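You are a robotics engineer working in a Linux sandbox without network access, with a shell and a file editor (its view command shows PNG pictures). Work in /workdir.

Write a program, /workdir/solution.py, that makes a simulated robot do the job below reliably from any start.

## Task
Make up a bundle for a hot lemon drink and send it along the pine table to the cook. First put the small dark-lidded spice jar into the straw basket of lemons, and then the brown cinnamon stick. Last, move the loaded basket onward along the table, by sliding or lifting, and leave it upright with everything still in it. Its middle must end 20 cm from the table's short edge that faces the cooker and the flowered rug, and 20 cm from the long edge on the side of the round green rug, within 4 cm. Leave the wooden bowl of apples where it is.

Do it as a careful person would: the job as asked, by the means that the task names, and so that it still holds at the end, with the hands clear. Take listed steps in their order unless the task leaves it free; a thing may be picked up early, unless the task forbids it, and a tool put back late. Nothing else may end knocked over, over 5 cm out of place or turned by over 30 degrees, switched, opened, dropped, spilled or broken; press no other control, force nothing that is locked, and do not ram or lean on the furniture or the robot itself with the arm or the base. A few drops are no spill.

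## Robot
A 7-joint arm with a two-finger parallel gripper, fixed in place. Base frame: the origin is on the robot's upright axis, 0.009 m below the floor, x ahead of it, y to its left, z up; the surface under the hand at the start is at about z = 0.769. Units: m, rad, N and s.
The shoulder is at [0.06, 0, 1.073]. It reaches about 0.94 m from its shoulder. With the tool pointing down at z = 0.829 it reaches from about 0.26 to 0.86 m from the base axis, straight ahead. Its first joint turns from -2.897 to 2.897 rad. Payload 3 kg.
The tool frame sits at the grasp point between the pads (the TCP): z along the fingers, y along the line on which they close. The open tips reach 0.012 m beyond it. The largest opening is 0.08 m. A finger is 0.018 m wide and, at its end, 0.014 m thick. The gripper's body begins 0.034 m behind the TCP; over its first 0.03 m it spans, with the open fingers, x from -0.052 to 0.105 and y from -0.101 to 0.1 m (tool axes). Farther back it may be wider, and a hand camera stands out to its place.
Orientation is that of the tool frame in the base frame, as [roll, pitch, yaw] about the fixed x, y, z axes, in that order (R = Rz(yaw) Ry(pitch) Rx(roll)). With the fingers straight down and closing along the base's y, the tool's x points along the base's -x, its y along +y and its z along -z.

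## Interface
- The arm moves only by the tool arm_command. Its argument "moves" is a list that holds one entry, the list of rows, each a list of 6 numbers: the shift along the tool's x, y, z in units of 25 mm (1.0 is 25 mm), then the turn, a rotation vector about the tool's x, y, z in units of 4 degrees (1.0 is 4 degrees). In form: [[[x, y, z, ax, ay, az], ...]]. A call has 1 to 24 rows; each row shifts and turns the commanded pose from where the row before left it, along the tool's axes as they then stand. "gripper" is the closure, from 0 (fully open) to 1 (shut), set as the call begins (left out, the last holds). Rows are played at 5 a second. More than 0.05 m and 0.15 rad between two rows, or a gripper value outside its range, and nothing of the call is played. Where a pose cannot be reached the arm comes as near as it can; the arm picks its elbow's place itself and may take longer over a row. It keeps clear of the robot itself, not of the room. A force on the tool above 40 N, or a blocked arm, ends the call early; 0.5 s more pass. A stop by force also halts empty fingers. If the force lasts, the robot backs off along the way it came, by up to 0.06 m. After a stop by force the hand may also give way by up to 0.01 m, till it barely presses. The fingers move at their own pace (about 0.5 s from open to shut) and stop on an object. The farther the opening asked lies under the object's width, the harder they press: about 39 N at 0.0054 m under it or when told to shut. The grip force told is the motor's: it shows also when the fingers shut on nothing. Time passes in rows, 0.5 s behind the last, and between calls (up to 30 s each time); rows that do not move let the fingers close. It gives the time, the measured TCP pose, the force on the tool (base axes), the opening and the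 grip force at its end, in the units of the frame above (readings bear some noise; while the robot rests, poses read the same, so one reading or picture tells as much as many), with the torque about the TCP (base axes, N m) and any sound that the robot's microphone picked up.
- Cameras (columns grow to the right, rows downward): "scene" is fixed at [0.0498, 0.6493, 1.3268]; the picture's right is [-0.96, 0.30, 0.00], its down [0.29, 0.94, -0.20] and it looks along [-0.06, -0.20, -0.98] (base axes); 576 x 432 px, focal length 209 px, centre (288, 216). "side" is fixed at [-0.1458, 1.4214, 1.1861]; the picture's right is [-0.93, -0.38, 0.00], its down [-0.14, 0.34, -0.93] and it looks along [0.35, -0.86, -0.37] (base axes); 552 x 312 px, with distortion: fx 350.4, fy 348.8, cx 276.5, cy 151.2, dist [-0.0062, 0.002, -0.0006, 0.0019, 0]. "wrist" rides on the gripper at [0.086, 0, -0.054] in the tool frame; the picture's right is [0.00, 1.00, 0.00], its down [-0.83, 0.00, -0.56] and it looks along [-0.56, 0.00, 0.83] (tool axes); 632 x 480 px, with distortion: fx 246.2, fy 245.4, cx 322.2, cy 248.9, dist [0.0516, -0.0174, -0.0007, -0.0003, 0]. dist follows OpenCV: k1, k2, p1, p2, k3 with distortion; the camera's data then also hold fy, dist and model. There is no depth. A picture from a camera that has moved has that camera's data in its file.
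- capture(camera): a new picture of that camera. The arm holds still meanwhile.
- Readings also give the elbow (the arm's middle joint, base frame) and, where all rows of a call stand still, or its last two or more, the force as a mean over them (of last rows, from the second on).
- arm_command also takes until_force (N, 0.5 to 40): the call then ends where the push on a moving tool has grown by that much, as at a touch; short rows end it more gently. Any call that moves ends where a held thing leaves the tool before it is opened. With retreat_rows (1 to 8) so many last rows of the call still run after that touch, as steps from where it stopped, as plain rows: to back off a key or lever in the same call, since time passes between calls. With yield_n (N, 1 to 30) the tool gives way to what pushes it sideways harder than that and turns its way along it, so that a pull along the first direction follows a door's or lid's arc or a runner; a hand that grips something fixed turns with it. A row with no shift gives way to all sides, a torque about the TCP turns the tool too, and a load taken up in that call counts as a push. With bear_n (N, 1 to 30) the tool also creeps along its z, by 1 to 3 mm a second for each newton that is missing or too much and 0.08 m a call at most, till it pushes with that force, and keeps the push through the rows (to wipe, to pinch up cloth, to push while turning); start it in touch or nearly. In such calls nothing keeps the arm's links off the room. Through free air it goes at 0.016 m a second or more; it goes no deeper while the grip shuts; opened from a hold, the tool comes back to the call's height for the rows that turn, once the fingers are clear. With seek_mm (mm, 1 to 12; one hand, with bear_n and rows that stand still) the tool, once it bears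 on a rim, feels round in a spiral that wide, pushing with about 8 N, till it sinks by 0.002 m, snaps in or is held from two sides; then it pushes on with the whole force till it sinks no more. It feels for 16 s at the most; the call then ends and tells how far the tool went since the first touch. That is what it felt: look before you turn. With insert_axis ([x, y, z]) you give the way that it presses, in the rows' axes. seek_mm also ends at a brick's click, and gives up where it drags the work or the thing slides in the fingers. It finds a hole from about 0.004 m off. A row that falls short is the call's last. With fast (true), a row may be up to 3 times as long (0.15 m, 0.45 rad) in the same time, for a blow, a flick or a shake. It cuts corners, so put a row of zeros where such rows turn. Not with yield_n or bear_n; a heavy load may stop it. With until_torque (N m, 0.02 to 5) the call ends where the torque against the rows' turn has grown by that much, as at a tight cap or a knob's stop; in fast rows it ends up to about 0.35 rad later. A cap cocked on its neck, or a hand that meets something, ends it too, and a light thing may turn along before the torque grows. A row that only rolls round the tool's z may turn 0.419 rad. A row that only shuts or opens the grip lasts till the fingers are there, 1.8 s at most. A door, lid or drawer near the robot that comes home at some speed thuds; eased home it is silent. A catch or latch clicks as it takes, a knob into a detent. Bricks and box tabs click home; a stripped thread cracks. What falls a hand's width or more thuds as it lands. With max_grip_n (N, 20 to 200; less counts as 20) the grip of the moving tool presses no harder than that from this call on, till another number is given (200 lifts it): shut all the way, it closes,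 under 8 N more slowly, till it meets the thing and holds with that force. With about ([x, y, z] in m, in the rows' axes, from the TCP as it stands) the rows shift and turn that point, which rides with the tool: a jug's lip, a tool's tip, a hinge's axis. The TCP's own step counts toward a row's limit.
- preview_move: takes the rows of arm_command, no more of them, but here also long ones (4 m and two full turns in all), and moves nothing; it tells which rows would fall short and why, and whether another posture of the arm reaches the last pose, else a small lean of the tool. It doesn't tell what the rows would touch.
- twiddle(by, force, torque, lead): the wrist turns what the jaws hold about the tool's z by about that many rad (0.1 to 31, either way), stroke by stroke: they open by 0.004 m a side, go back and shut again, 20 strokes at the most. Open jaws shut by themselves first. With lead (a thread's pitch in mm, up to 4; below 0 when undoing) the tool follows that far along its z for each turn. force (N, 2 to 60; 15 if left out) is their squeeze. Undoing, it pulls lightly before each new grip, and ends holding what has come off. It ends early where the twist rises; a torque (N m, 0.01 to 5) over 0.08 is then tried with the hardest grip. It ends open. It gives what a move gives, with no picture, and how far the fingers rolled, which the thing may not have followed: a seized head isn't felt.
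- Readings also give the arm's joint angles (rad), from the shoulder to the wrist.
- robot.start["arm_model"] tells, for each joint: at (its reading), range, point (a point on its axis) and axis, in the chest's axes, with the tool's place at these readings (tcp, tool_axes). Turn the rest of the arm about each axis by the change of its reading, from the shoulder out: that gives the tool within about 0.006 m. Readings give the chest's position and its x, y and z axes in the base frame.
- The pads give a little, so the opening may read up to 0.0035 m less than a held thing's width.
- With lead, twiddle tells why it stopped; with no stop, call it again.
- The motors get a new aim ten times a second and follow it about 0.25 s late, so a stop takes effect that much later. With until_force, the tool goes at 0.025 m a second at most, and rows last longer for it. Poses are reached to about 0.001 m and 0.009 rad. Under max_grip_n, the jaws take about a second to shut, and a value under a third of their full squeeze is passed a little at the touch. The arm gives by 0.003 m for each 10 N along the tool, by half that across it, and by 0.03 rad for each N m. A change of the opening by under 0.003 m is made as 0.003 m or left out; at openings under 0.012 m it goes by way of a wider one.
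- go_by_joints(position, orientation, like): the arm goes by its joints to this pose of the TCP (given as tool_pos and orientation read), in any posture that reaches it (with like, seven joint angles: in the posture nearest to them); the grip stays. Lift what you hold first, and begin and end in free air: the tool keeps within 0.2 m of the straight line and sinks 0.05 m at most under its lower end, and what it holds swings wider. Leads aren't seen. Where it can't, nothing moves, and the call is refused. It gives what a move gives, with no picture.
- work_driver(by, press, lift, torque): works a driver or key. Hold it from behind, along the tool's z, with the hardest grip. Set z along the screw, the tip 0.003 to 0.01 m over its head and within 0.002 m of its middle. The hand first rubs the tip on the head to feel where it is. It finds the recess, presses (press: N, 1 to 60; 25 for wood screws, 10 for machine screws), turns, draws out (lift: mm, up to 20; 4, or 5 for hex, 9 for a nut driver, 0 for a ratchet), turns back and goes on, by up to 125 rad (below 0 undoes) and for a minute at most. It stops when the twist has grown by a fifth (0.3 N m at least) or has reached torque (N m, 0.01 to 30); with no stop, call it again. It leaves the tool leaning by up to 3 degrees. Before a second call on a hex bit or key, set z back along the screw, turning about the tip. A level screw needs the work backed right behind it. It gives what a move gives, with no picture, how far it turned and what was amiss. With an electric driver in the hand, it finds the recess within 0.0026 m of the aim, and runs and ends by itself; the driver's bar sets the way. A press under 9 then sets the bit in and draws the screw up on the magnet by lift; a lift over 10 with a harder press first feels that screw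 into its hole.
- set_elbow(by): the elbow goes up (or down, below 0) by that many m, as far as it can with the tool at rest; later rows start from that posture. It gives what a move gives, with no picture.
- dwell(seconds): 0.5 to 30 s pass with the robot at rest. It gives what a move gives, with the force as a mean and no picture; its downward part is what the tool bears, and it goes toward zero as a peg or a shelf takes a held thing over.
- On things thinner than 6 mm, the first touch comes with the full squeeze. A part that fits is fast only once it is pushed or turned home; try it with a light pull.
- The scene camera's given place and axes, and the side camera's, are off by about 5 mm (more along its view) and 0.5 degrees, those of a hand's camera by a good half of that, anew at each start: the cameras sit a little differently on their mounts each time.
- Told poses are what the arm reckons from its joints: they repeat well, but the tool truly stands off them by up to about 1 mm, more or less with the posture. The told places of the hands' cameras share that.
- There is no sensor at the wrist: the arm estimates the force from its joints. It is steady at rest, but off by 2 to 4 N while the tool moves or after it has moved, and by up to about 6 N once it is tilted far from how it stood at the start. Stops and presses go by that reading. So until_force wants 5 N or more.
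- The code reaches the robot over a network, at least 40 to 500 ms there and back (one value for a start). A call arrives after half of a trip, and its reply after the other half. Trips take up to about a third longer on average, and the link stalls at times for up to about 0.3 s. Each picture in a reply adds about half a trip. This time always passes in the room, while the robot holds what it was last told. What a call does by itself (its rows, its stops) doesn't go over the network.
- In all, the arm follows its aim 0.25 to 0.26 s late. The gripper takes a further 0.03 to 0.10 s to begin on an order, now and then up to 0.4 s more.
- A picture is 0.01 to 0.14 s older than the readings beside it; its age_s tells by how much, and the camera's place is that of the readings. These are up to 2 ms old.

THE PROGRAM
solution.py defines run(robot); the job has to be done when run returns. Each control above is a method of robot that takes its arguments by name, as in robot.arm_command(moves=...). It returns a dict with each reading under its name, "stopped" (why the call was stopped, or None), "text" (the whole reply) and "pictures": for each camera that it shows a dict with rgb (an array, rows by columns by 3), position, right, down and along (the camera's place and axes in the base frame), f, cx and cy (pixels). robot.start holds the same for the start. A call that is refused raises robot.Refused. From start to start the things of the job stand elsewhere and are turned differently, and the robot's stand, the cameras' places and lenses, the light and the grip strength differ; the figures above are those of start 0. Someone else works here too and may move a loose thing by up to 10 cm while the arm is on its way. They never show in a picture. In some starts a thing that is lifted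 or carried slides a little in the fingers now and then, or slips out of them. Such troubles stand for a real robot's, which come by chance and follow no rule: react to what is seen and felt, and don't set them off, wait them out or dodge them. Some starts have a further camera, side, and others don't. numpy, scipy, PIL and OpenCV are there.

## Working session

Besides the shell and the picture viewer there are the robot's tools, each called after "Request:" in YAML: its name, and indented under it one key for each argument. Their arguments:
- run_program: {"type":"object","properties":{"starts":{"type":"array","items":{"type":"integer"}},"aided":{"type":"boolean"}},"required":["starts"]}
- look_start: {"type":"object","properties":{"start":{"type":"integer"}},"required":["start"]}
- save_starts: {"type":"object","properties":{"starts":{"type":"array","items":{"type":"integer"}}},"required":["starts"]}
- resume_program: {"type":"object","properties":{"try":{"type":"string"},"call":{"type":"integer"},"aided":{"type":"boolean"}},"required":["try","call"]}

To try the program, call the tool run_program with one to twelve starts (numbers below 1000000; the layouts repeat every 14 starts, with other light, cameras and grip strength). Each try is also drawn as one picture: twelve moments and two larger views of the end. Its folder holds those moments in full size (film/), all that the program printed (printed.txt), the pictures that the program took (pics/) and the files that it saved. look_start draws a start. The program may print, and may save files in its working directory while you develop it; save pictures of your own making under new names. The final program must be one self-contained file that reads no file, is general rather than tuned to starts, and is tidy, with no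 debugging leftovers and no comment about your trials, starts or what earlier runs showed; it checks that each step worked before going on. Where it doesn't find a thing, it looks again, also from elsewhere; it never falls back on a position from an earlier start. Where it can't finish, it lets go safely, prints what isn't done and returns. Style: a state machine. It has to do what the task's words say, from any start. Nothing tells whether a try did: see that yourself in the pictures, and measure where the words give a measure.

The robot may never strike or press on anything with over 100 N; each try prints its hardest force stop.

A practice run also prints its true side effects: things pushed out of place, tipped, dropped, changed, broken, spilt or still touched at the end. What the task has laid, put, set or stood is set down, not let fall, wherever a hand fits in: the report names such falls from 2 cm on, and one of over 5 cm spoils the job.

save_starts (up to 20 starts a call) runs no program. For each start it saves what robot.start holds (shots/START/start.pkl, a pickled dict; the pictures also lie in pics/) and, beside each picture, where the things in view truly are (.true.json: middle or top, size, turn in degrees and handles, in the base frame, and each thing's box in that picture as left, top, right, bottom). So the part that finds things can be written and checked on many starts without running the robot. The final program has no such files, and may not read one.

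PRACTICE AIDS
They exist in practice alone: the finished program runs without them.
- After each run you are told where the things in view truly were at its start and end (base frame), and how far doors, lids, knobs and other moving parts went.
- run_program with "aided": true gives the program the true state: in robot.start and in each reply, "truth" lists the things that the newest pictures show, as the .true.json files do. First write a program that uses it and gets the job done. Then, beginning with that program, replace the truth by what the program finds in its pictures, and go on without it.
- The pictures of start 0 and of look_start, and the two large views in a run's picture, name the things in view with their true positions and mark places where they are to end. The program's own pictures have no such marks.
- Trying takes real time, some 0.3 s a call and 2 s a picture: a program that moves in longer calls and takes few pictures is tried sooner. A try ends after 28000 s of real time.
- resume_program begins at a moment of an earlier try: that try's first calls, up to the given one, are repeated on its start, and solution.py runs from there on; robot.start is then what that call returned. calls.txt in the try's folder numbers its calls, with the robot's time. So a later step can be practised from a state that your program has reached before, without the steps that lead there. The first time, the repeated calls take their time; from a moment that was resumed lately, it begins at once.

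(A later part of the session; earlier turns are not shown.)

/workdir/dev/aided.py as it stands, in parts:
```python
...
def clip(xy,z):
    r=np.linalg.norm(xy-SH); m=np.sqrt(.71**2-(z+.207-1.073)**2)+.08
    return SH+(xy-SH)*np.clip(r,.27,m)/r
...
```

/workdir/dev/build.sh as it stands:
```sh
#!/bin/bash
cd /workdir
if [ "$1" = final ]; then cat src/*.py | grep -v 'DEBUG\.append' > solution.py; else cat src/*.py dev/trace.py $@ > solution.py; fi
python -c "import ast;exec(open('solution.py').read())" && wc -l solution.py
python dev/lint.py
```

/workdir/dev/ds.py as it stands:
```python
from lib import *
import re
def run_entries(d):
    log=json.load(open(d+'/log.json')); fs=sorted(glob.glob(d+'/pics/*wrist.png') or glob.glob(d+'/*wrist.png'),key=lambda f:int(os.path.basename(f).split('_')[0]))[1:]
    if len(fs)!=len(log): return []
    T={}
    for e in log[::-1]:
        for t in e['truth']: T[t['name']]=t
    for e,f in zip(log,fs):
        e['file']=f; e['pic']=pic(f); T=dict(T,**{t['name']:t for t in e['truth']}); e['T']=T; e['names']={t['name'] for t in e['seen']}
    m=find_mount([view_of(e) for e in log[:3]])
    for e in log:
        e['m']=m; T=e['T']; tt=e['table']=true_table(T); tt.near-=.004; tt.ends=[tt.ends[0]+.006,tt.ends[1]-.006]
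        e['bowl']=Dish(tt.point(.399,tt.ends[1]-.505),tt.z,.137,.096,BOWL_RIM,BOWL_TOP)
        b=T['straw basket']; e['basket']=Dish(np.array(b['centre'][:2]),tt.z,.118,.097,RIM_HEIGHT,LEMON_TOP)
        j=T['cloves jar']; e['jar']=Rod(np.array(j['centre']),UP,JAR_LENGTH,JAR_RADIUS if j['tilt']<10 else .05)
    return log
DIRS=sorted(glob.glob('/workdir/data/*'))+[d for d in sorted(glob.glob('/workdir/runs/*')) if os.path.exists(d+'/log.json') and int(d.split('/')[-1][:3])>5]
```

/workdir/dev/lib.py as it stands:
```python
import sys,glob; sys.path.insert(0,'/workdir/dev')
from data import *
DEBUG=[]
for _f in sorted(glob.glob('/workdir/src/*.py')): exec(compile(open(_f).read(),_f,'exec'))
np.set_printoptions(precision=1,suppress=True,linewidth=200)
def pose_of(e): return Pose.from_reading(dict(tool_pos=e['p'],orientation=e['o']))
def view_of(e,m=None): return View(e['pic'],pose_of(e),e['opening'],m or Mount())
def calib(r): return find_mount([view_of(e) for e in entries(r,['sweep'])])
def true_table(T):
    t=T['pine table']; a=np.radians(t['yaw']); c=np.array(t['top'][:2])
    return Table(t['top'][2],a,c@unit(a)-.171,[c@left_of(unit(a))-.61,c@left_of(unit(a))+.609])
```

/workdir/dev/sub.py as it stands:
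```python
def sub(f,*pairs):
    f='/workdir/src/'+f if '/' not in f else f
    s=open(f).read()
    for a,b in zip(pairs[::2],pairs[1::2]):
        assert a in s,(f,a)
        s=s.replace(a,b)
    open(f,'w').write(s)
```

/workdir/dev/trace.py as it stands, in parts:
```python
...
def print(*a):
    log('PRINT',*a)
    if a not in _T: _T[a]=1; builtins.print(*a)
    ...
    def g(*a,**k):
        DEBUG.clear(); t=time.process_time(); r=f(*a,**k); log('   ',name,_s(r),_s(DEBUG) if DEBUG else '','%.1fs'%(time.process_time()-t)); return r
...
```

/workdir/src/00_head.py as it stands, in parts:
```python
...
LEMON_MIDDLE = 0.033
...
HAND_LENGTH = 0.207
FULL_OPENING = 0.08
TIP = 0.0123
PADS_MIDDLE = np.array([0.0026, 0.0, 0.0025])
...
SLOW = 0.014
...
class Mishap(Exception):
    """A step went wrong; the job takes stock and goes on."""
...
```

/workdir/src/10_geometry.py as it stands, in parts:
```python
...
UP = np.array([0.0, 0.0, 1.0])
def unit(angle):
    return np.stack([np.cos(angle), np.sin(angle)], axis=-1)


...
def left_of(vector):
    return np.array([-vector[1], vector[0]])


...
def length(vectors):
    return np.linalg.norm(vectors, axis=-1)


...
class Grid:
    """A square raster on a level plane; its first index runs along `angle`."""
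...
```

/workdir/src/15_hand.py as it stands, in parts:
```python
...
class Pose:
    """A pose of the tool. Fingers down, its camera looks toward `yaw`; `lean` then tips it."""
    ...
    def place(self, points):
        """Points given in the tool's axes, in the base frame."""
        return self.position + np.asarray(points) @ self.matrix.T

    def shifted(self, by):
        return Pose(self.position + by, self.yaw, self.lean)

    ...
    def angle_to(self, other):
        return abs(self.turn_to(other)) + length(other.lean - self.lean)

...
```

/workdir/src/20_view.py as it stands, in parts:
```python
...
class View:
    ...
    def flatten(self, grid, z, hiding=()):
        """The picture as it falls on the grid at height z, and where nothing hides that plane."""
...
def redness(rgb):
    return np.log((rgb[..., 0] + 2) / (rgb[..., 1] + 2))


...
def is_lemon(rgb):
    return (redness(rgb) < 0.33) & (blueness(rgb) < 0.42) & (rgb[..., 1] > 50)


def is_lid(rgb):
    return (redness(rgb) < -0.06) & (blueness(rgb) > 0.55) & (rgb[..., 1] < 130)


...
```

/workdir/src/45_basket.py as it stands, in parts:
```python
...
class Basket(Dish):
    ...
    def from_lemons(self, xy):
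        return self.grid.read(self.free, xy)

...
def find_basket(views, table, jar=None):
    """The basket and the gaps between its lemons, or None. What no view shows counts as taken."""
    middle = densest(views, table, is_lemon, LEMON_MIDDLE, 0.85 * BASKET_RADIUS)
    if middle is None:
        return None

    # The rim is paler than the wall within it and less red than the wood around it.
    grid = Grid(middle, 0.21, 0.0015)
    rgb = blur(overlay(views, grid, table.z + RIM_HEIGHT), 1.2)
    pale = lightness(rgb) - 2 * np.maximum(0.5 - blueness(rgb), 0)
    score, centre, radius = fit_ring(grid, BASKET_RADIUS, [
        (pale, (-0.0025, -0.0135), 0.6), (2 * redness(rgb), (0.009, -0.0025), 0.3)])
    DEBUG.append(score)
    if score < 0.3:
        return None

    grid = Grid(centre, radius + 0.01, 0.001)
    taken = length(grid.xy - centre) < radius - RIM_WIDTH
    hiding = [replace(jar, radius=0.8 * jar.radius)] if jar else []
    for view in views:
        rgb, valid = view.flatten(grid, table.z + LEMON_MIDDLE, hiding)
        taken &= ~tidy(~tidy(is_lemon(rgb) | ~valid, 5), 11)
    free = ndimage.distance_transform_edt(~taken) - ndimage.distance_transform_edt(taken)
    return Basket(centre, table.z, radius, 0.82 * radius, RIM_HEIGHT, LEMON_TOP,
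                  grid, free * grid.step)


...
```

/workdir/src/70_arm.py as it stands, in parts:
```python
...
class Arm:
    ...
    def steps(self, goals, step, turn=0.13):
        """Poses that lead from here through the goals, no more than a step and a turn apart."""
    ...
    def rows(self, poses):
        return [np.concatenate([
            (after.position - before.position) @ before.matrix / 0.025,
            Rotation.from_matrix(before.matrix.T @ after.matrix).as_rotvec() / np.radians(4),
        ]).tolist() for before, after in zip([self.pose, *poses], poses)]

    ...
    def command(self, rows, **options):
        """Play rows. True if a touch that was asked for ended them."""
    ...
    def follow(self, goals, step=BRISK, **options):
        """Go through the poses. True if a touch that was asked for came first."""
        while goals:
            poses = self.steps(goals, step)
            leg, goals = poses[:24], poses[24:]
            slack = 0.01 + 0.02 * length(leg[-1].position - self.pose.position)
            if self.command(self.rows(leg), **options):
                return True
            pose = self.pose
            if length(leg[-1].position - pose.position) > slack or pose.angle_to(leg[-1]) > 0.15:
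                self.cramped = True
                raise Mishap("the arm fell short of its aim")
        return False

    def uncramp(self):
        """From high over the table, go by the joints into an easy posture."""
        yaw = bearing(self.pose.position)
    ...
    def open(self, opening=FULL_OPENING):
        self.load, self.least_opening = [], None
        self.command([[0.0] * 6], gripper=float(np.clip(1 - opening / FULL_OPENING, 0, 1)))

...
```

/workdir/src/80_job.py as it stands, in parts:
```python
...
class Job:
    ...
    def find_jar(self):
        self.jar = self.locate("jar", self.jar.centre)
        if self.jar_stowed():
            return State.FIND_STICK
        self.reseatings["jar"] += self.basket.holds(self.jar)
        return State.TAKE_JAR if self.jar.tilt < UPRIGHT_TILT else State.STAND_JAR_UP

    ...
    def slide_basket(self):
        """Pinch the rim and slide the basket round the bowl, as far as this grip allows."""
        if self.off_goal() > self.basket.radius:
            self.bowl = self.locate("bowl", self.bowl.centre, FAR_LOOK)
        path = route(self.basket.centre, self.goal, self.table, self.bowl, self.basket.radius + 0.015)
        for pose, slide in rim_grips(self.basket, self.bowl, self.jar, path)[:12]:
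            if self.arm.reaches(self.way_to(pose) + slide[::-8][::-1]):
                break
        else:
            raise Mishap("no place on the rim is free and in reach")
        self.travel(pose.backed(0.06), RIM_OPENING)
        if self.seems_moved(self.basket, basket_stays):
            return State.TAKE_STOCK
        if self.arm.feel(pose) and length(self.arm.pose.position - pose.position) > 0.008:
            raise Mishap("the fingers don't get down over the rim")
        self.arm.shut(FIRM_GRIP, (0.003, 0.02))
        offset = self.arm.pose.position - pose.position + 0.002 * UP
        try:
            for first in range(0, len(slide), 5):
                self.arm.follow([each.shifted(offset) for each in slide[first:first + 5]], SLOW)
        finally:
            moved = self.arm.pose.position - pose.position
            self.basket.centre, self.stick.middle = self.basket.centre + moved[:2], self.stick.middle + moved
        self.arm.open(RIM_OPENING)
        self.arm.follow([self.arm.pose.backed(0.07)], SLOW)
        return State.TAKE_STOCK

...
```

```bash
cd /workdir && for s in 26 33; do awk '/STATE STOW_STICK/{p=1} /STATE SLIDE/{p=0} p' runs/013_start$s/out.txt | grep -v 'find_jar' | cut -c1-200 | head -50; echo; done; cat dev/show.py; ls runs/013_start26/pics | head -5
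```

```text
STATE STOW_STICK 147.6
    plan_stick Pose([ 0.7704 -0.0055  0.7855] y128 tw83 l0) [0.00184] 0.4s
      #114 11  Pose([0.4072 0.1835 0.9242] y35 tw-38 l0) F [-1.8, -0.5, -2.0] q [-0.2  2.7 -0.1  0.6] o 0.0108 19.4  
      #115 19  Pose([ 0.7715 -0.0035  0.8743] y128 tw83 l0) F [-2.0, -0.1, -1.2] q [-0.2  1.5  0.2  0.9] o 0.0108 19.0  
      #116 PIC 37 [('clov', [0.747, 0.076, 0.813], -5.0, 0), ('stra', [0.745, 0.065, 0.791], 6.0, 0), ('cinn', [0.754, 0.018, 0.866], -142.0, 0)]
    find_basket Dish([0.7429 0.0656] r0.118) [0.6056] 0.2s
      #117 17 {'until_force': 7} Pose([ 0.7708 -0.0048  0.8235] y128 tw83 l0) F [-2.8, 1.2, 0.6] q [-0.2  1.5  0.2  0.8] o 0.0108 18.7 stopped in row 13: the force on the tool changed by as much as wa
      #118 1  Pose([ 0.7712 -0.0048  0.8274] y128 tw83 l0) F [-2.7, 1.5, -1.3] q [-0.2  1.5  0.2  0.8] o 0.0108 18.8  
      #119 18 {'until_force': 7} Pose([ 0.7716 -0.0057  0.8224] y128 tw83 l0) F [-1.5, 1.2, -1.5] q [-0.2  1.5  0.2  0.8] o 0.0108 18.8 stopped in row 5: the force on the tool changed by as much as wa
    set_down 0.0369  0.0s
      #120 5  Pose([ 0.772  -0.0048  0.9242] y128 tw83 l0) F [-3.7, -0.5, -1.7] q [-0.2  1.5  0.1  1. ] o 0.0108 18.8  
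      #121 17  Pose([0.7279 0.0273 0.9656] y6 tw-42 l0) F [-1.8, 2.0, -1.7] q [-0.6  1.7  0.4  1. ] o 0.0108 19.1  
      #122 PIC 38 [('clov', [0.747, 0.076, 0.813], -5.0, 0), ('stra', [0.745, 0.065, 0.791], 6.0, 0), ('cinn', [0.757, 0.03, 0.958], 96.0, 0)]
      #123 2  Pose([0.7213 0.0982 0.9656] y5 tw-48 l0) F [-2.6, 0.1, -1.8] q [-0.6  1.7  0.3  1. ] o 0.0108 19.2  
      #124 PIC 39 [('clov', [0.747, 0.076, 0.813], -5.0, 0), ('stra', [0.745, 0.065, 0.791], 6.0, 0), ('cinn', [0.75, 0.1, 0.957], 95.0, 0)]
    find_basket Dish([0.7436 0.0637] r0.116) [0.7019] 0.3s
STATE STOW_STICK 168.1
    plan_stick Pose([ 0.7716 -0.0063  0.7855] y128 tw84 l0) [0.002538] 0.4s
      #125 5  Pose([0.7215 0.0983 0.9243] y5 tw-48 l0) F [-1.4, 1.7, -0.7] q [-0.6  1.7  0.4  0.9] o 0.0108 18.9  
      #126 22  Pose([ 0.7713 -0.0067  0.8768] y128 tw83 l0) F [-1.4, 0.5, -1.6] q [-0.2  1.5  0.2  0.9] o 0.0108 19.0  
      #127 PIC 40 [('clov', [0.747, 0.076, 0.813], -5.0, 0), ('stra', [0.745, 0.065, 0.791], 6.0, 0), ('cinn', [0.754, 0.015, 0.868], -142.0, 0)]
    find_basket Dish([0.7425 0.0643] r0.118) [0.6259] 0.2s
      #128 18 {'until_force': 7} Pose([ 0.7708 -0.0068  0.8202] y128 tw83 l0) F [-2.6, 1.1, -1.7] q [-0.2  1.5  0.2  0.8] o 0.0108 19.3 stopped in row 14: the force on the tool changed by as much as w
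      #129 1  Pose([ 0.771  -0.0071  0.8234] y128 tw83 l0) F [-1.7, 0.1, -2.9] q [-0.2  1.5  0.2  0.8] o 0.0108 18.3  
      #130 16 {'until_force': 7} Pose([ 0.7715 -0.0073  0.8191] y128 tw83 l0) F [-1.7, 0.4, -0.2] q [-0.2  1.5  0.2  0.8] o 0.0108 18.5 stopped in row 6: the force on the tool changed by as much as wa
    set_down 0.0336  0.0s
      #131 1 {'gripper': 0.775} Pose([ 0.7715 -0.0069  0.8193] y128 tw83 l0) F [-1.2, 0.8, -0.3] q [-0.2  1.5  0.2  0.8] o 0.0178 0.1  
      #132 5  Pose([ 0.7708 -0.0061  0.876 ] y128 tw83 l0) F [-2.7, -0.1, -2.2] q [-0.2  1.5  0.1  0.9] o 0.0178 0.2  
STATE TAKE_STOCK 184.7
      #133 2  Pose([ 0.7705 -0.0058  0.9244] y128 tw83 l0) F [-1.9, 0.9, -0.5] q [-0.2  1.5  0.1  1. ] o 0.0178 0.1  
      #134 1 {'gripper': 0.0} Pose([ 0.7706 -0.0059  0.9246] y128 tw83 l0) F [-1.9, 0.9, -0.4] q [-0.2  1.5  0.1  1. ] o 0.0799 0.0  
      #135 17  Pose([0.7277 0.0254 0.9651] y5 tw-42 l1) F [-0.7, 0.3, -1.8] q [-0.6  1.7  0.3  1. ] o 0.0799 0.1  
      #136 PIC 41 [('clov', [0.747, 0.076, 0.813], -5.0, 0), ('stra', [0.745, 0.065, 0.791], 6.0, 0), ('cinn', [0.754, 0.015, 0.777], -142.0, 0)]
      #137 2  Pose([0.7205 0.0976 0.9656] y5 tw-48 l0) F [-3.4, -1.0, -1.6] q [-0.5  1.7  0.3  1. ] o 0.0799 0.1  
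      #138 PIC 42 [('clov', [0.747, 0.076, 0.813], -5.0, 0), ('stra', [0.745, 0.065, 0.791], 6.0, 0), ('cinn', [0.754, 0.015, 0.777], -142.0, 0)]
    find_basket Dish([0.7444 0.065 ] r0.116) [0.7079] 0.2s
    find_stick Rod([0.7539 0.0152 0.7784] h126 t90 L0.072) [[], [], [0.2627], [0.2826]] 0.4s

STATE STOW_STICK 134.3
    plan_stick Pose([0.8332 0.0135 0.772 ] y124 tw78 l0) [0.0004366] 0.4s
      #84 11  Pose([0.527  0.2855 0.9109] y9 tw-67 l0) F [0.4, 0.3, -0.2] q [-0.2  2.2  0.1  0.7] o 0.0109 19.1  
      #85 22  Pose([0.8337 0.0141 0.8617] y124 tw78 l0) F [1.3, 0.3, 0.4] q [-0.   1.1  0.   1.1] o 0.0109 19.4  
      #86 PIC 29 [('clov', [0.815, 0.101, 0.8], -4.0, 0), ('stra', [0.814, 0.095, 0.779], 7.0, 0), ('cinn', [0.818, 0.037, 0.851], -146.0, 4)]
    find_basket Dish([0.8096 0.0983] r0.128) [0.5916] 0.2s
      #87 17 {'until_force': 7} Pose([0.8328 0.0134 0.8132] y124 tw78 l0) F [0.7, -0.3, -0.4] q [-0.1  1.1  0.1  1. ] o 0.0109 19.0 stopped in row 12: the force on the tool changed by as much as was a
      #88 1  Pose([0.8324 0.0138 0.8176] y124 tw78 l0) F [0.5, -0.2, -1.2] q [-0.1  1.1  0.1  1. ] o 0.0109 19.4  
      #89 20 {'until_force': 7} Pose([0.833  0.0127 0.8121] y124 tw78 l0) F [1.1, -1.1, -0.2] q [-0.1  1.1  0.1  1. ] o 0.0109 19.4 stopped in row 6: the force on the tool changed by as much as was as
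    set_down 0.0401  0.0s
      #90 4  Pose([0.8316 0.0134 0.9107] y124 tw78 l0) F [1.3, 0.0, -0.2] q [-0.1  1.1  0.   1.1] o 0.0109 19.3  
      #91 16  Pose([0.8004 0.0557 0.952 ] y7 tw-42 l0) F [1.2, -0.1, -0.6] q [-0.4  1.3  0.3  1.1] o 0.0109 19.6  
      #92 PIC 30 [('clov', [0.815, 0.101, 0.8], -4.0, 0), ('stra', [0.814, 0.095, 0.779], 7.0, 0), ('cinn', [0.828, 0.059, 0.941], 97.0, 4)]
      #93 2  Pose([0.7906 0.1261 0.9507] y7 tw-48 l0) F [0.4, -0.2, -1.0] q [-0.4  1.3  0.3  1.1] o 0.0109 19.3  
      #94 PIC 31 [('clov', [0.815, 0.101, 0.8], -4.0, 0), ('stra', [0.814, 0.095, 0.779], 7.0, 0), ('cinn', [0.818, 0.129, 0.941], 97.0, 4)]
    find_basket Dish([0.8152 0.0927] r0.126) [0.6811] 0.2s
STATE STOW_STICK 157.3
    plan_stick Pose([0.8212 0.0087 0.772 ] y108 tw62 l0) [0.00147] 0.4s
      #95 5  Pose([0.7907 0.1268 0.9119] y7 tw-48 l0) F [2.3, -0.2, -0.2] q [-0.4  1.3  0.3  1.1] o 0.0109 19.3  
      #96 17  Pose([0.8208 0.0079 0.862 ] y107 tw62 l0) F [1.3, 0.4, 0.4] q [-0.1  1.2  0.1  1. ] o 0.0109 19.3  
      #97 PIC 32 [('clov', [0.815, 0.101, 0.8], -4.0, 0), ('stra', [0.814, 0.095, 0.779], 7.0, 0), ('cinn', [0.812, 0.034, 0.851], -162.0, 4)]
    find_basket Dish([0.8101 0.0983] r0.128) [0.5872] 0.2s
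      #98 17 {'until_force': 7} Pose([0.8214 0.0087 0.7796] y108 tw63 l0) F [1.6, -1.2, 2.8] q [-0.1  1.1  0.1  0.9] o 0.0109 19.3  
      #99 7 {'until_force': 7} Pose([0.8216 0.0086 0.7791] y108 tw63 l0) F [1.7, 0.7, 0.7] q [-0.1  1.2  0.1  0.9] o 0.0109 18.9 stopped in row 3: the force on the tool changed by as much as was asked
      #100 1  Pose([0.8206 0.0086 0.7822] y108 tw63 l0) F [1.6, 0.1, -1.4] q [-0.1  1.2  0.1  0.9] o 0.0109 19.4  
      #101 9 {'until_force': 7} Pose([0.8214 0.0084 0.7791] y108 tw63 l0) F [0.6, -0.7, 1.6] q [-0.1  1.1  0.1  0.9] o 0.0109 19.5 stopped in row 5: the force on the tool changed by as much as was ask
    set_down 0.0071  0.0s
      #102 1 {'gripper': 0.775} Pose([0.8216 0.0084 0.7795] y108 tw63 l0) F [1.1, -0.7, 0.4] q [-0.1  1.1  0.1  0.9] o 0.0177 0.0  
      #103 6  Pose([0.8206 0.0091 0.8613] y108 tw63 l0) F [0.7, 0.0, -0.2] q [-0.1  1.2  0.1  1. ] o 0.0177 0.1  
STATE TAKE_STOCK 177.4
      #104 3  Pose([0.8202 0.0093 0.9106] y108 tw63 l0) F [0.7, 0.1, -1.1] q [-0.1  1.2  0.1  1.1] o 0.0177 0.0  
      #105 1 {'gripper': 0.0} Pose([0.8206 0.0089 0.9115] y108 tw62 l0) F [0.8, 0.0, -0.9] q [-0.1  1.2  0.1  1.1] o 0.08 0.0  
      #106 14  Pose([0.7992 0.0541 0.9518] y7 tw-42 l0) F [0.9, 0.3, -0.1] q [-0.4  1.3  0.3  1.1] o 0.08 0.1  
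      #107 PIC 33 [('clov', [0.814, 0.101, 0.8], -4.0, 0), ('stra', [0.814, 0.094, 0.779], 7.0, 0), ('cinn', [0.813, 0.038, 0.764], -159.0, 0)]
      #108 2  Pose([0.7908 0.1263 0.9515] y7 tw-48 l0) F [0.7, -0.6, -1.4] q [-0.3  1.3  0.3  1.1] o 0.08 0.1  
      #109 PIC 34 [('clov', [0.814, 0.101, 0.8], -4.0, 0), ('stra', [0.814, 0.094, 0.779], 7.0, 0), ('cinn', [0.813, 0.038, 0.764], -159.0, 0)]
    find_basket Dish([0.816  0.0927] r0.126) [0.7237] 0.2s
    find_stick Rod([0.8117 0.038  0.7661] h110 t90 L0.072) [[], [], [0.3153], [0.332]] 0.4s

import sys,cv2,numpy as np
sys.path.insert(0,'/workdir/dev')
from mont import mont
out,cols,w,h=sys.argv[1],int(sys.argv[2]),int(sys.argv[3]),int(sys.argv[4])
cv2.imwrite(out,mont([('/'.join(f.split('/')[-3::2]).replace('.png',''),cv2.imread(f)) for f in sys.argv[5:]],cols,w,h))
000_scene.json
000_scene.png
000_side.json
000_side.png
000_wrist.json
```

```bash
cd /workdir && cat > dev/tp.py <<'E'
from ds import *
ims=[]
for run,i,P in (('013_start26',38,[(0.7716,-0.0063,128)]),('013_start33',30,[(0.8332,0.0135,124),(0.8212,0.0087,108)])):
    E=run_entries('/workdir/runs/'+run); e=E[i]; tt=e['table']; V=[view_of(x,e['m']) for x in E[i:i+2]]
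    jar=find_jar(V,tt); b=find_basket(V,tt,jar); g=Grid(b.centre,.14,.0006)
    px=lambda p:tuple(np.round(((np.array(p)-g.centre)/g.step+g.middle)[::-1]).astype(int).tolist())
    for v in V:
        im=np.clip(v.flatten(g,tt.z+LEMON_MIDDLE)[0],0,255).astype(np.uint8)[...,::-1].copy()
        im[abs(b.from_lemons(g.xy))<.0007]=(255,0,0)
        for x,y,a in P:
            p=Pose(np.array([x,y,0]),np.radians(a))
            for s in(-1,1):
                cv2.polylines(im,[np.array([px(p.place([u,s*w,0])[:2]) for u,w in((-.009,.006),(.009,.006),(.009,.021),(-.009,.021))])],1,(0,0,255))
        for t in e['truth']:
            if t['name'][:4] in('lemo','stra'):
                cv2.ellipse(im,px(t['centre'][:2]),(int(t['size'][1]/2/g.step),int(t['size'][0]/2/g.step)),-t['yaw'],0,360,(0,160,0))
        ims.append(im)
    print([ (t['name'],t['centre'],t['size'],t['yaw'],t['tilt']) for t in e['truth'] if t['name'][:4] in('lemo','stra')])
cv2.imwrite('tmp/a.png',np.vstack([np.hstack(ims[:2]),np.hstack(ims[2:])]))
E
python dev/tp.py
```

```text
[('straw basket', [0.745, 0.065, 0.791], [0.238, 0.227, 0.05], 6.0, 0), ('lemon', [0.716, 0.009, 0.796], [0.075, 0.053, 0.052], -63.0, 0), ('lemon', [0.801, 0.033, 0.798], [0.078, 0.056, 0.056], 32.0, 0), ('lemon', [0.681, 0.077, 0.796], [0.073, 0.052, 0.05], -135.0, 0), ('lemon', [0.735, 0.128, 0.797], [0.076, 0.054, 0.053], 153.0, 0), ('lemon', [0.801, 0.097, 0.796], [0.075, 0.054, 0.052], 77.0, 0)]
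[('straw basket', [0.814, 0.095, 0.779], [0.253, 0.241, 0.053], 7.0, 0), ('lemon', [0.773, 0.038, 0.785], [0.079, 0.057, 0.055], -79.0, 0), ('lemon', [0.866, 0.049, 0.787], [0.083, 0.059, 0.059], 19.0, 0), ('lemon', [0.746, 0.106, 0.784], [0.077, 0.055, 0.054], -134.0, 0), ('lemon', [0.874, 0.125, 0.785], [0.08, 0.057, 0.055], 82.0, 0), ('lemon', [0.803, 0.161, 0.786], [0.08, 0.057, 0.056], 154.0, 0)]
```

View /workdir/tmp/a.png

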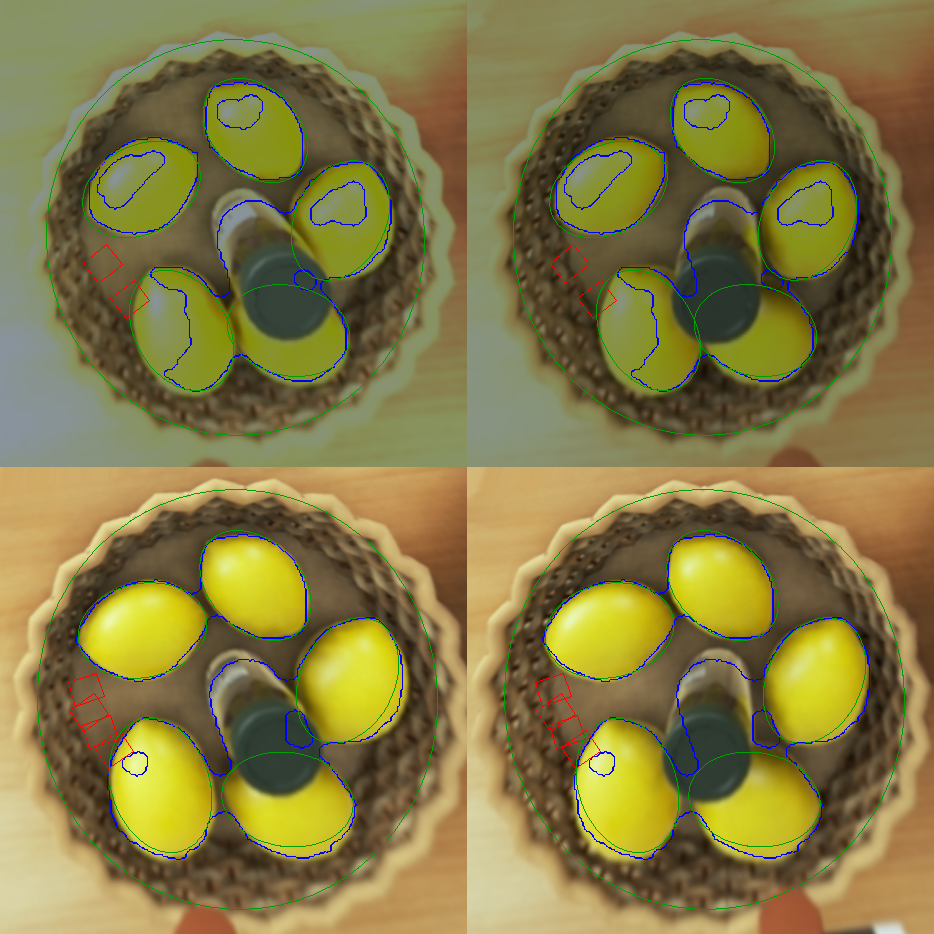

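```bash
cd /workdir && cat > dev/tl.py <<'E'
from ds import *
import pickle
np.set_printoptions(precision=2)
D=[]
for d in [d for d in DIRS if 'runs' in d and int(d.split('/')[-1][:3])>=9]:
    E=run_entries(d)
    ok=[e for e in E if abs(e['p'][2]-e['table'].z-.2)<.01 and length(np.array(e['p'][:2])-e['basket'].centre)<.06 and sum(t['name']=='lemon' for t in e['truth'])==5]
    if len(ok)<2: continue
    for e in (ok[0],ok[-1]):
        tt=e['table']; v=view_of(e,e['m']); g=Grid(e['basket'].centre,.13,.001); rgb,valid=v.flatten(g,tt.z+LEMON_MIDDLE,[e['jar']])
        q=np.full(valid.shape,9.)
        for t in e['truth']:
            if t['name']=='lemon':
                o=g.xy-t['centre'][:2]; u=unit(np.radians(t['yaw'])); q=np.minimum(q,np.hypot(o@u/t['size'][0]*2,o@left_of(u)/t['size'][1]*2))
        D.append((d.split('/')[-1],rgb,valid&(q<.85),valid&(q>1.25)&(length(g.xy-g.centre)<.105),valid,e['m'].gain))
pickle.dump(D,open('tmp/lem.pkl','wb'))
for n,rgb,L,F,_,gain in D[::2]:
    miss=L&~is_lemon(rgb); P=lambda x,p:np.percentile(x,p) if len(x) else None
    print(n,gain,'miss %.2f'%(miss.sum()/L.sum()),'lem r',P(redness(rgb)[L],50).round(2),'g',P(rgb[L,1],50).round(),'| miss r',P(redness(rgb)[miss],[50,90]),'g',P(rgb[miss,1].round(),[10,50]),'| floor r',P(redness(rgb)[F],[2,50]),'g',P(rgb[F,1].round(),[50,98]))
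E
python dev/tl.py
```

```text
009_start0 [0.9  1.02 1.12] miss 0.05 lem r 0.01 g 204.0 | miss r [-0.03 -0.02] g [214. 219.] | floor r [0.12 0.18] g [ 89. 143.]
009_start1 [0.92 1.02 0.94] miss 0.08 lem r -0.01 g 202.0 | miss r [-0.03 -0.02] g [212. 218.] | floor r [0.1  0.15] g [ 89. 151.]
009_start10 [1.01 1.15 1.06] miss 0.03 lem r 0.05 g 237.0 | miss r [-0.02 -0.  ] g [249. 255.] | floor r [0.13 0.18] g [ 94. 153.]
009_start11 [1.04 1.14 1.16] miss 0.03 lem r -0.02 g 237.0 | miss r [-0.05 -0.04] g [249. 258.] | floor r [0.11 0.17] g [ 91. 153.]
009_start12 [1.45 1.58 1.72] miss 0.04 lem r 0.01 g 256.0 | miss r [-0.02 -0.01] g [267. 275.] | floor r [0.1  0.15] g [100. 174.]
009_start3 [0.82 0.89 0.9 ] miss 0.04 lem r -0.05 g 213.0 | miss r [-0.08 -0.06] g [221. 225.] | floor r [0.13 0.19] g [ 83. 144.]
009_start4 [0.8  0.98 0.99] miss 0.06 lem r 0.04 g 195.0 | miss r [-0.03 -0.  ] g [206. 211.] | floor r [0.13 0.19] g [ 85. 138.]
009_start5 [0.96 1.02 1.16] miss 0.07 lem r -0.03 g 232.0 | miss r [-0.04 -0.03] g [241. 247.] | floor r [0.15 0.21] g [ 98. 152.]
009_start6 [0.89 1.   1.03] miss 0.03 lem r -0.01 g 219.0 | miss r [-0.05 -0.03] g [231. 236.] | floor r [0.14 0.18] g [ 88. 147.]
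009_start7 [0.9  0.9  0.94] miss 0.05 lem r 0.03 g 205.0 | miss r [-0.    0.01] g [215. 220.] | floor r [0.19 0.25] g [ 85. 136.]
009_start8 [0.8  0.85 0.92] miss 0.09 lem r -0.03 g 209.0 | miss r [-0.07 -0.06] g [216. 218.] | floor r [0.09 0.15] g [ 84. 140.]
009_start9 [0.91 1.09 1.13] miss 0.07 lem r -0.01 g 202.0 | miss r [-0.03 -0.03] g [212. 217.] | floor r [0.12 0.18] g [ 90. 147.]
010_start0 [0.9  1.02 1.12] miss 0.06 lem r 0.01 g 222.0 | miss r [-0.03 -0.02] g [233. 238.] | floor r [0.12 0.17] g [ 98. 157.]
010_start6 [0.88 0.99 1.02] miss 0.03 lem r -0.01 g 221.0 | miss r [-0.06 -0.04] g [233. 238.] | floor r [0.14 0.19] g [ 87. 148.]
010_start7 [0.9  0.9  0.94] miss 0.05 lem r 0.03 g 216.0 | miss r [-0.    0.01] g [227. 230.] | floor r [0.19 0.25] g [ 91. 146.]
010_start8 [0.8  0.85 0.91] miss 0.09 lem r -0.02 g 195.0 | miss r [-0.06 -0.05] g [203. 207.] | floor r [0.09 0.15] g [ 78. 130.]
011_start0 [0.91 1.02 1.12] miss 0.06 lem r 0.0 g 224.0 | miss r [-0.04 -0.02] g [235. 240.] | floor r [0.12 0.17] g [100. 159.]
011_start1 [0.92 1.02 0.94] miss 0.07 lem r -0.01 g 206.0 | miss r [-0.03 -0.03] g [216. 221.] | floor r [0.1  0.15] g [ 90. 153.]
011_start8 [0.8  0.85 0.91] miss 0.09 lem r -0.02 g 195.0 | miss r [-0.06 -0.04] g [203. 207.] | floor r [0.09 0.15] g [ 78. 131.]
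012_start1 [0.92 1.02 0.94] miss 0.07 lem r -0.01 g 206.0 | miss r [-0.03 -0.03] g [217. 222.] | floor r [0.1  0.15] g [ 90. 154.]
012_start10 [1.01 1.15 1.06] miss 0.03 lem r 0.05 g 229.0 | miss r [-0.02 -0.  ] g [241.6 246. ] | floor r [0.13 0.18] g [ 91. 148.]
012_start11 [0.99 1.1  1.13] miss 0.03 lem r -0.03 g 254.0 | miss r [-0.08 -0.06] g [267. 274.] | floor r [0.11 0.16] g [ 99. 167.]
012_start12 [1.2  1.29 1.41] miss 0.04 lem r 0.02 g 183.0 | miss r [-0.01 -0.  ] g [191.2 197. ] | floor r [0.11 0.17] g [ 70. 124.]
012_start13 [1.12 1.16 1.23] miss 0.10 lem r 0.04 g 200.0 | miss r [0.   0.01] g [209. 214.] | floor r [0.14 0.2 ] g [ 82. 143.]
012_start3 [0.79 0.86 0.87] miss 0.04 lem r -0.06 g 212.0 | miss r [-0.09 -0.08] g [219. 220.] | floor r [0.13 0.2 ] g [ 84. 145.]
012_start4 [0.79 0.95 0.94] miss 0.06 lem r 0.05 g 180.0 | miss r [0.   0.02] g [191. 195.] | floor r [0.15 0.21] g [ 79. 126.]
012_start5 [0.98 1.05 1.19] miss 0.06 lem r -0.05 g 239.0 | miss r [-0.06 -0.05] g [249. 254.] | floor r [0.13 0.19] g [ 99. 156.]
012_start9 [0.92 1.1  1.14] miss 0.07 lem r -0.02 g 222.0 | miss r [-0.04 -0.03] g [233. 238.] | floor r [0.12 0.17] g [ 99. 158.]
013_start19 [0.97 1.03 1.03] miss 0.11 lem r -0.03 g 254.0 | miss r [-0.05 -0.05] g [261. 262.] | floor r [0.11 0.16] g [101. 158.]
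013_start2 [0.92 0.98 0.97] miss 0.05 lem r 0.03 g 209.0 | miss r [-0.01  0.  ] g [222. 226.] | floor r [0.12 0.17] g [ 87. 145.]
013_start21 [0.9  0.95 0.99] miss 0.07 lem r 0.05 g 191.0 | miss r [0.01 0.02] g [201. 205.] | floor r [0.16 0.21] g [ 88. 142.]
013_start26 [0.54 0.58 0.63] miss 0.22 lem r -0.07 g 147.0 | miss r [-0.07 -0.07] g [147. 147.] | floor r [0.08 0.12] g [ 72. 120.]
013_start27 [0.71 0.76 0.74] miss 0.10 lem r -0.07 g 194.0 | miss r [-0.07 -0.07] g [194. 195.] | floor r [0.16 0.23] g [ 76. 128.]
013_start33 [1.19 1.31 1.27] miss 0.06 lem r 0.01 g 220.0 | miss r [-0.02 -0.01] g [231. 237.] | floor r [0.13 0.18] g [ 97. 152.]
013_start35 [0.78 0.92 0.95] miss 0.02 lem r -0.15 g 232.0 | miss r [-0.16 -0.16] g [233. 234.] | floor r [0.12 0.19] g [100. 158.]
013_start41 [0.87 0.99 0.97] miss 0.08 lem r -0.02 g 194.0 | miss r [-0.04 -0.03] g [204. 209.] | floor r [0.11 0.17] g [ 74. 129.]
013_start47 [0.94 1.04 1.04] miss 0.03 lem r 0.03 g 217.0 | miss r [-0.01  0.  ] g [231. 235.] | floor r [0.15 0.2 ] g [ 89. 141.]
013_start5 [0.99 1.06 1.21] miss 0.06 lem r -0.05 g 245.0 | miss r [-0.06 -0.05] g [255. 260.] | floor r [0.14 0.19] g [102. 158.]
```

```bash
cd /workdir && sed -n 118,131p runs/013_start33/calls.txt | cut -c1-400; for s in 5 19 47 26 27; do awk '/STATE SLIDE/{p=1} p' runs/013_start$s/out.txt | grep -A10 max_grip | cut -c1-150; echo; done
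```

```text
118 202.2 s arm_command
119 203.7 s arm_command
120 206.5 s arm_command
121 209.3 s arm_command
122 212.2 s arm_command
123 215.0 s arm_command
124 217.8 s arm_command
125 220.6 s arm_command
126 222.9 s arm_command
127 225.4 s arm_command
128 227.2 s arm_command
129 228.9 s arm_command
130 231.5 s arm_command
131 233.5 s go_by_joints
      #186 2 {'gripper': 1.0, 'max_grip_n': 200} Pose([ 0.8298 -0.0257  0.7937] y7 tw-36 l18) F [-1.8, 1.1, 2.7] q [-0.1  0.9  0.4  1.1] o 0.0092 27.0
      #187 10  Pose([ 0.7121 -0.0432  0.7939] y7 tw-34 l18) F [0.4, 1.5, -5.0] q [-0.1  1.7  0.5  0.8] o 0.0092 27.2  
      #188 10  Pose([0.5987 0.0017 0.7983] y8 tw-37 l19) F [0.1, 0.4, -6.9] q [-0.   2.2  0.6  0.6] o 0.0101 26.7  
      #189 10  Pose([0.5172 0.0913 0.7957] y8 tw-49 l18) F [0.2, 1.0, -6.2] q [0.1 2.4 0.7 0.4] o 0.0094 26.8  
      #190 10  Pose([0.4795 0.2073 0.7953] y8 tw-64 l18) F [0.3, 0.8, -5.6] q [0.2 2.5 0.8 0.3] o 0.0094 26.5  
      #191 10  Pose([0.4915 0.3282 0.7956] y7 tw-75 l18) F [-1.0, 0.3, -7.1] q [0.2 2.3 0.7 0.3] o 0.0094 26.9  
      #192 10  Pose([0.514  0.4491 0.7963] y7 tw-82 l18) F [-0.8, 0.4, -5.9] q [0.1 2.  0.5 0.4] o 0.0095 26.9  
      #193 7  Pose([0.5312 0.5123 0.7959] y7 tw-85 l18) F [-2.5, 0.7, -7.1] q [0.  1.7 0.5 0.5] o 0.0095 26.9  
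      #194 1 {'gripper': 0.65} Pose([0.5314 0.5118 0.7968] y7 tw-85 l18) F [-0.8, -0.1, 0.7] q [0.  1.7 0.5 0.5] o 0.0284 0.2  
      #195 5  Pose([0.5339 0.4907 0.8633] y7 tw-84 l18) F [-1.1, 1.4, -0.9] q [0.  1.8 0.4 0.6] o 0.0284 0.0  
STATE TAKE_STOCK 299.8

      #107 2 {'gripper': 1.0, 'max_grip_n': 200} Pose([ 0.829  -0.025   0.7948] y7 tw-36 l17) F [-0.1, 0.0, 1.1] q [0.1 1.  0.3 1.1] o 0.009 40.9  
      #108 10  Pose([ 0.7102 -0.0411  0.7946] y7 tw-34 l18) F [1.3, 0.1, -5.5] q [0.1 1.7 0.4 0.8] o 0.009 40.9  
      #109 10  Pose([0.5986 0.0034 0.8007] y7 tw-38 l20) F [0.6, 0.6, -8.4] q [0.1 2.2 0.5 0.6] o 0.009 40.7  
      #110 10  Pose([0.5155 0.0939 0.7969] y8 tw-49 l18) F [1.3, -0.2, -7.2] q [0.3 2.5 0.6 0.4] o 0.009 40.8  
      #111 10  Pose([0.4785 0.2101 0.796 ] y8 tw-64 l18) F [1.2, -0.3, -7.2] q [0.4 2.5 0.7 0.3] o 0.0093 40.9  
      #112 10  Pose([0.4913 0.3326 0.797 ] y7 tw-75 l18) F [0.6, -0.2, -7.8] q [0.3 2.3 0.5 0.3] o 0.0093 40.6  
      #113 10  Pose([0.512  0.4514 0.7961] y7 tw-82 l18) F [1.3, 0.6, -6.2] q [0.2 2.  0.4 0.4] o 0.0093 40.6  
      #114 7  Pose([0.5291 0.5163 0.7975] y8 tw-85 l18) F [1.3, 0.5, -8.4] q [0.1 1.7 0.4 0.5] o 0.0093 40.8  
      #115 1 {'gripper': 0.65} Pose([0.5291 0.516  0.7975] y7 tw-85 l18) F [1.4, 0.5, 0.7] q [0.1 1.7 0.4 0.5] o 0.0284 0.1  
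      #116 6  Pose([0.5311 0.4942 0.8634] y8 tw-84 l18) F [1.3, 1.0, 0.4] q [0.1 1.8 0.3 0.6] o 0.0284 0.0  
STATE TAKE_STOCK 170.4

      #120 2 {'gripper': 1.0, 'max_grip_n': 200} Pose([ 0.8315 -0.0271  0.7951] y7 tw-36 l17) F [0.2, 1.0, 2.4] q [0.1 0.9 0.2 1.1] o 0.0088 40.4  
      #121 10  Pose([ 0.7118 -0.0421  0.7951] y8 tw-34 l17) F [-0.7, -0.1, -2.7] q [0.1 1.7 0.3 0.8] o 0.0088 40.2  
      #122 10  Pose([0.6004 0.0055 0.8005] y7 tw-38 l19) F [-0.9, -1.2, -7.7] q [0.2 2.2 0.4 0.6] o 0.0094 40.0  
      #123 10  Pose([0.5183 0.095  0.7972] y8 tw-49 l18) F [-0.5, -1.1, -7.4] q [0.3 2.5 0.6 0.4] o 0.0095 40.4  
      #124 10  Pose([0.4829 0.2119 0.7962] y7 tw-64 l18) F [-0.8, -1.4, -6.5] q [0.4 2.5 0.6 0.3] o 0.0092 40.0  
      #125 10  Pose([0.495  0.3324 0.7968] y7 tw-75 l18) F [-0.6, 0.3, -7.9] q [0.3 2.3 0.5 0.3] o 0.0092 40.2  
      #126 10  Pose([0.5158 0.454  0.7973] y8 tw-82 l18) F [-0.4, -1.3, -7.5] q [0.2 2.  0.4 0.4] o 0.0094 39.5  
      #127 6  Pose([0.5306 0.5093 0.7977] y8 tw-85 l18) F [-0.9, -1.2, -6.9] q [0.2 1.8 0.3 0.5] o 0.0094 40.1  
      #128 1 {'gripper': 0.65} Pose([0.531  0.51   0.7983] y7 tw-85 l18) F [-0.7, -0.7, -1.0] q [0.2 1.8 0.3 0.5] o 0.0284 0.1  
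      #129 5  Pose([0.5335 0.488  0.8641] y7 tw-84 l18) F [-0.4, -1.1, -0.2] q [0.2 1.8 0.3 0.5] o 0.0284 0.0  
STATE TAKE_STOCK 217.3

      #148 2 {'gripper': 1.0, 'max_grip_n': 200} Pose([ 0.7582 -0.0445  0.8096] y7 tw-34 l17) F [0.7, 0.0, 1.0] q [-0.4  1.4  0.7  1.1] o 0.0081 30.0 
      #149 10  Pose([ 0.6368 -0.0478  0.8102] y8 tw-32 l18) F [0.6, 1.4, -7.5] q [-0.4  2.   0.8  0.8] o 0.0083 29.8  
      #150 10  Pose([0.5272 0.0019 0.8143] y7 tw-38 l19) F [-2.9, -0.4, -8.1] q [-0.4  2.4  0.8  0.7] o 0.009 29.8  
      #151 10  Pose([0.4508 0.0973 0.811 ] y8 tw-51 l18) F [-2.1, 0.3, -8.4] q [-0.3  2.6  1.   0.4] o 0.0085 30.5  
      #152 10  Pose([0.423  0.2154 0.8113] y7 tw-68 l18) F [-0.8, -0.6, -7.7] q [-0.2  2.6  1.1  0.4] o 0.0085 30.0  
      #153 10  Pose([0.4382 0.3357 0.8121] y7 tw-79 l18) F [-1.9, -0.8, -7.5] q [-0.1  2.4  1.   0.3] o 0.0085 30.2  
      #154 10  Pose([0.4558 0.4589 0.8112] y7 tw-87 l18) F [-1.3, -0.9, -5.2] q [-0.1  2.1  0.8  0.4] o 0.0085 30.2  
      #155 5  Pose([0.4668 0.4973 0.8121] y7 tw-88 l18) F [-4.3, -0.3, -6.7] q [-0.1  2.   0.8  0.5] o 0.0085 29.7  
      #156 1 {'gripper': 0.65} Pose([0.4665 0.4976 0.8114] y7 tw-88 l18) F [-3.1, -0.3, -0.1] q [-0.1  2.   0.8  0.5] o 0.0284 0.1  
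      #157 5  Pose([0.469  0.4768 0.8777] y7 tw-87 l18) F [-1.9, -1.1, -1.6] q [-0.2  2.   0.7  0.5] o 0.0284 0.0  
STATE TAKE_STOCK 228.8

      #132 2 {'gripper': 1.0, 'max_grip_n': 200} Pose([0.6992 0.4395 0.8131] y45 tw-34 l18) F [-2.0, -0.7, 2.6] q [0.1 0.9 0.3 1.2] o 0.0082 26.0  
      #133 10  Pose([0.6063 0.3608 0.8133] y45 tw-34 l18) F [0.4, -1.3, -2.8] q [0.  1.7 0.4 0.8] o 0.0084 26.3  
      #134 10  Pose([0.4893 0.332  0.8171] y45 tw-38 l19) F [1.0, 0.0, -4.1] q [0.1 2.2 0.5 0.6] o 0.0088 25.7  
      #135 10  Pose([0.3704 0.3581 0.8153] y45 tw-49 l18) F [0.5, -1.0, -5.3] q [0.2 2.4 0.6 0.5] o 0.0084 26.4  
      #136 10  Pose([0.2749 0.4326 0.8147] y45 tw-64 l18) F [1.0, -0.5, -5.7] q [0.3 2.5 0.6 0.3] o 0.0084 26.2  
      #137 10  Pose([0.2096 0.5367 0.8148] y45 tw-74 l18) F [0.5, -1.5, -3.5] q [0.2 2.3 0.5 0.3] o 0.0084 26.4  
      #138 10  Pose([0.1495 0.6431 0.8139] y45 tw-82 l18) F [1.4, -0.7, -3.8] q [0.2 1.9 0.4 0.4] o 0.0084 26.3  
      #139 5  Pose([0.1303 0.6848 0.8162] y45 tw-84 l18) F [0.6, -0.4, -3.2] q [0.1 1.8 0.3 0.5] o 0.0084 26.5  
      #140 1 {'gripper': 0.65} Pose([0.1302 0.6857 0.8159] y45 tw-84 l18) F [0.8, 1.2, 1.0] q [0.1 1.8 0.3 0.5] o 0.0284 0.0  
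      #141 5  Pose([0.1458 0.6696 0.8828] y45 tw-83 l18) F [1.0, -1.4, 1.6] q [0.1 1.9 0.3 0.6] o 0.0284 0.0  
STATE TAKE_STOCK 218.7
```

```bash
cd /workdir/dev && python - <<'E'
from sub import sub
sub('20_view.py','''def is_lid(rgb):''','''def is_glint(rgb):
    return (redness(rgb) < 0.06) & (rgb[..., 1] > 110)


def is_lid(rgb):''')
sub('45_basket.py','is_lemon(rgb) | ~valid','is_lemon(rgb) | is_glint(rgb) | ~valid')
sub('80_job.py','''                self.arm.follow([each.shifted(offset) for each in slide[first:first + 5]], SLOW)
''','''                self.arm.follow([each.shifted(offset) for each in slide[first:first + 5]], SLOW)
                offset += ARM_GIVE * max(self.arm.reading["force"][2] - 3, 0) * UP
''')
sub('00_head.py','FULL_OPENING = 0.08\n','ARM_GIVE = 0.0003\nFULL_OPENING = 0.08\n')
sub('70_arm.py','''            if self.command(self.rows(leg), **options):
                return True
            pose = self.pose
            if length(leg[-1].position - pose.position) > slack or pose.angle_to(leg[-1]) > 0.15:
                self.cramped = True
                raise Mishap("the arm fell short of its aim")
        return False
''','''            if self.command(self.rows(leg), **options):
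                return True
            miss = length(leg[-1].position - self.pose.position)
            if miss > slack or self.pose.angle_to(leg[-1]) > 0.15:
                if repeated or miss > 0.04:
                    self.cramped = True
                    raise Mishap("the arm fell short of its aim")
                goals, repeated = [leg[-1], *goals], True
        return False
''','''        while goals:
            poses = self.steps(goals, step)''','''        repeated = False
        while goals:
            poses = self.steps(goals, step)''')
E
cd .. && dev/build.sh && python dev/tp.py >/dev/null
```

```text
1685 solution.py
undefined set() set()
unused set()
```

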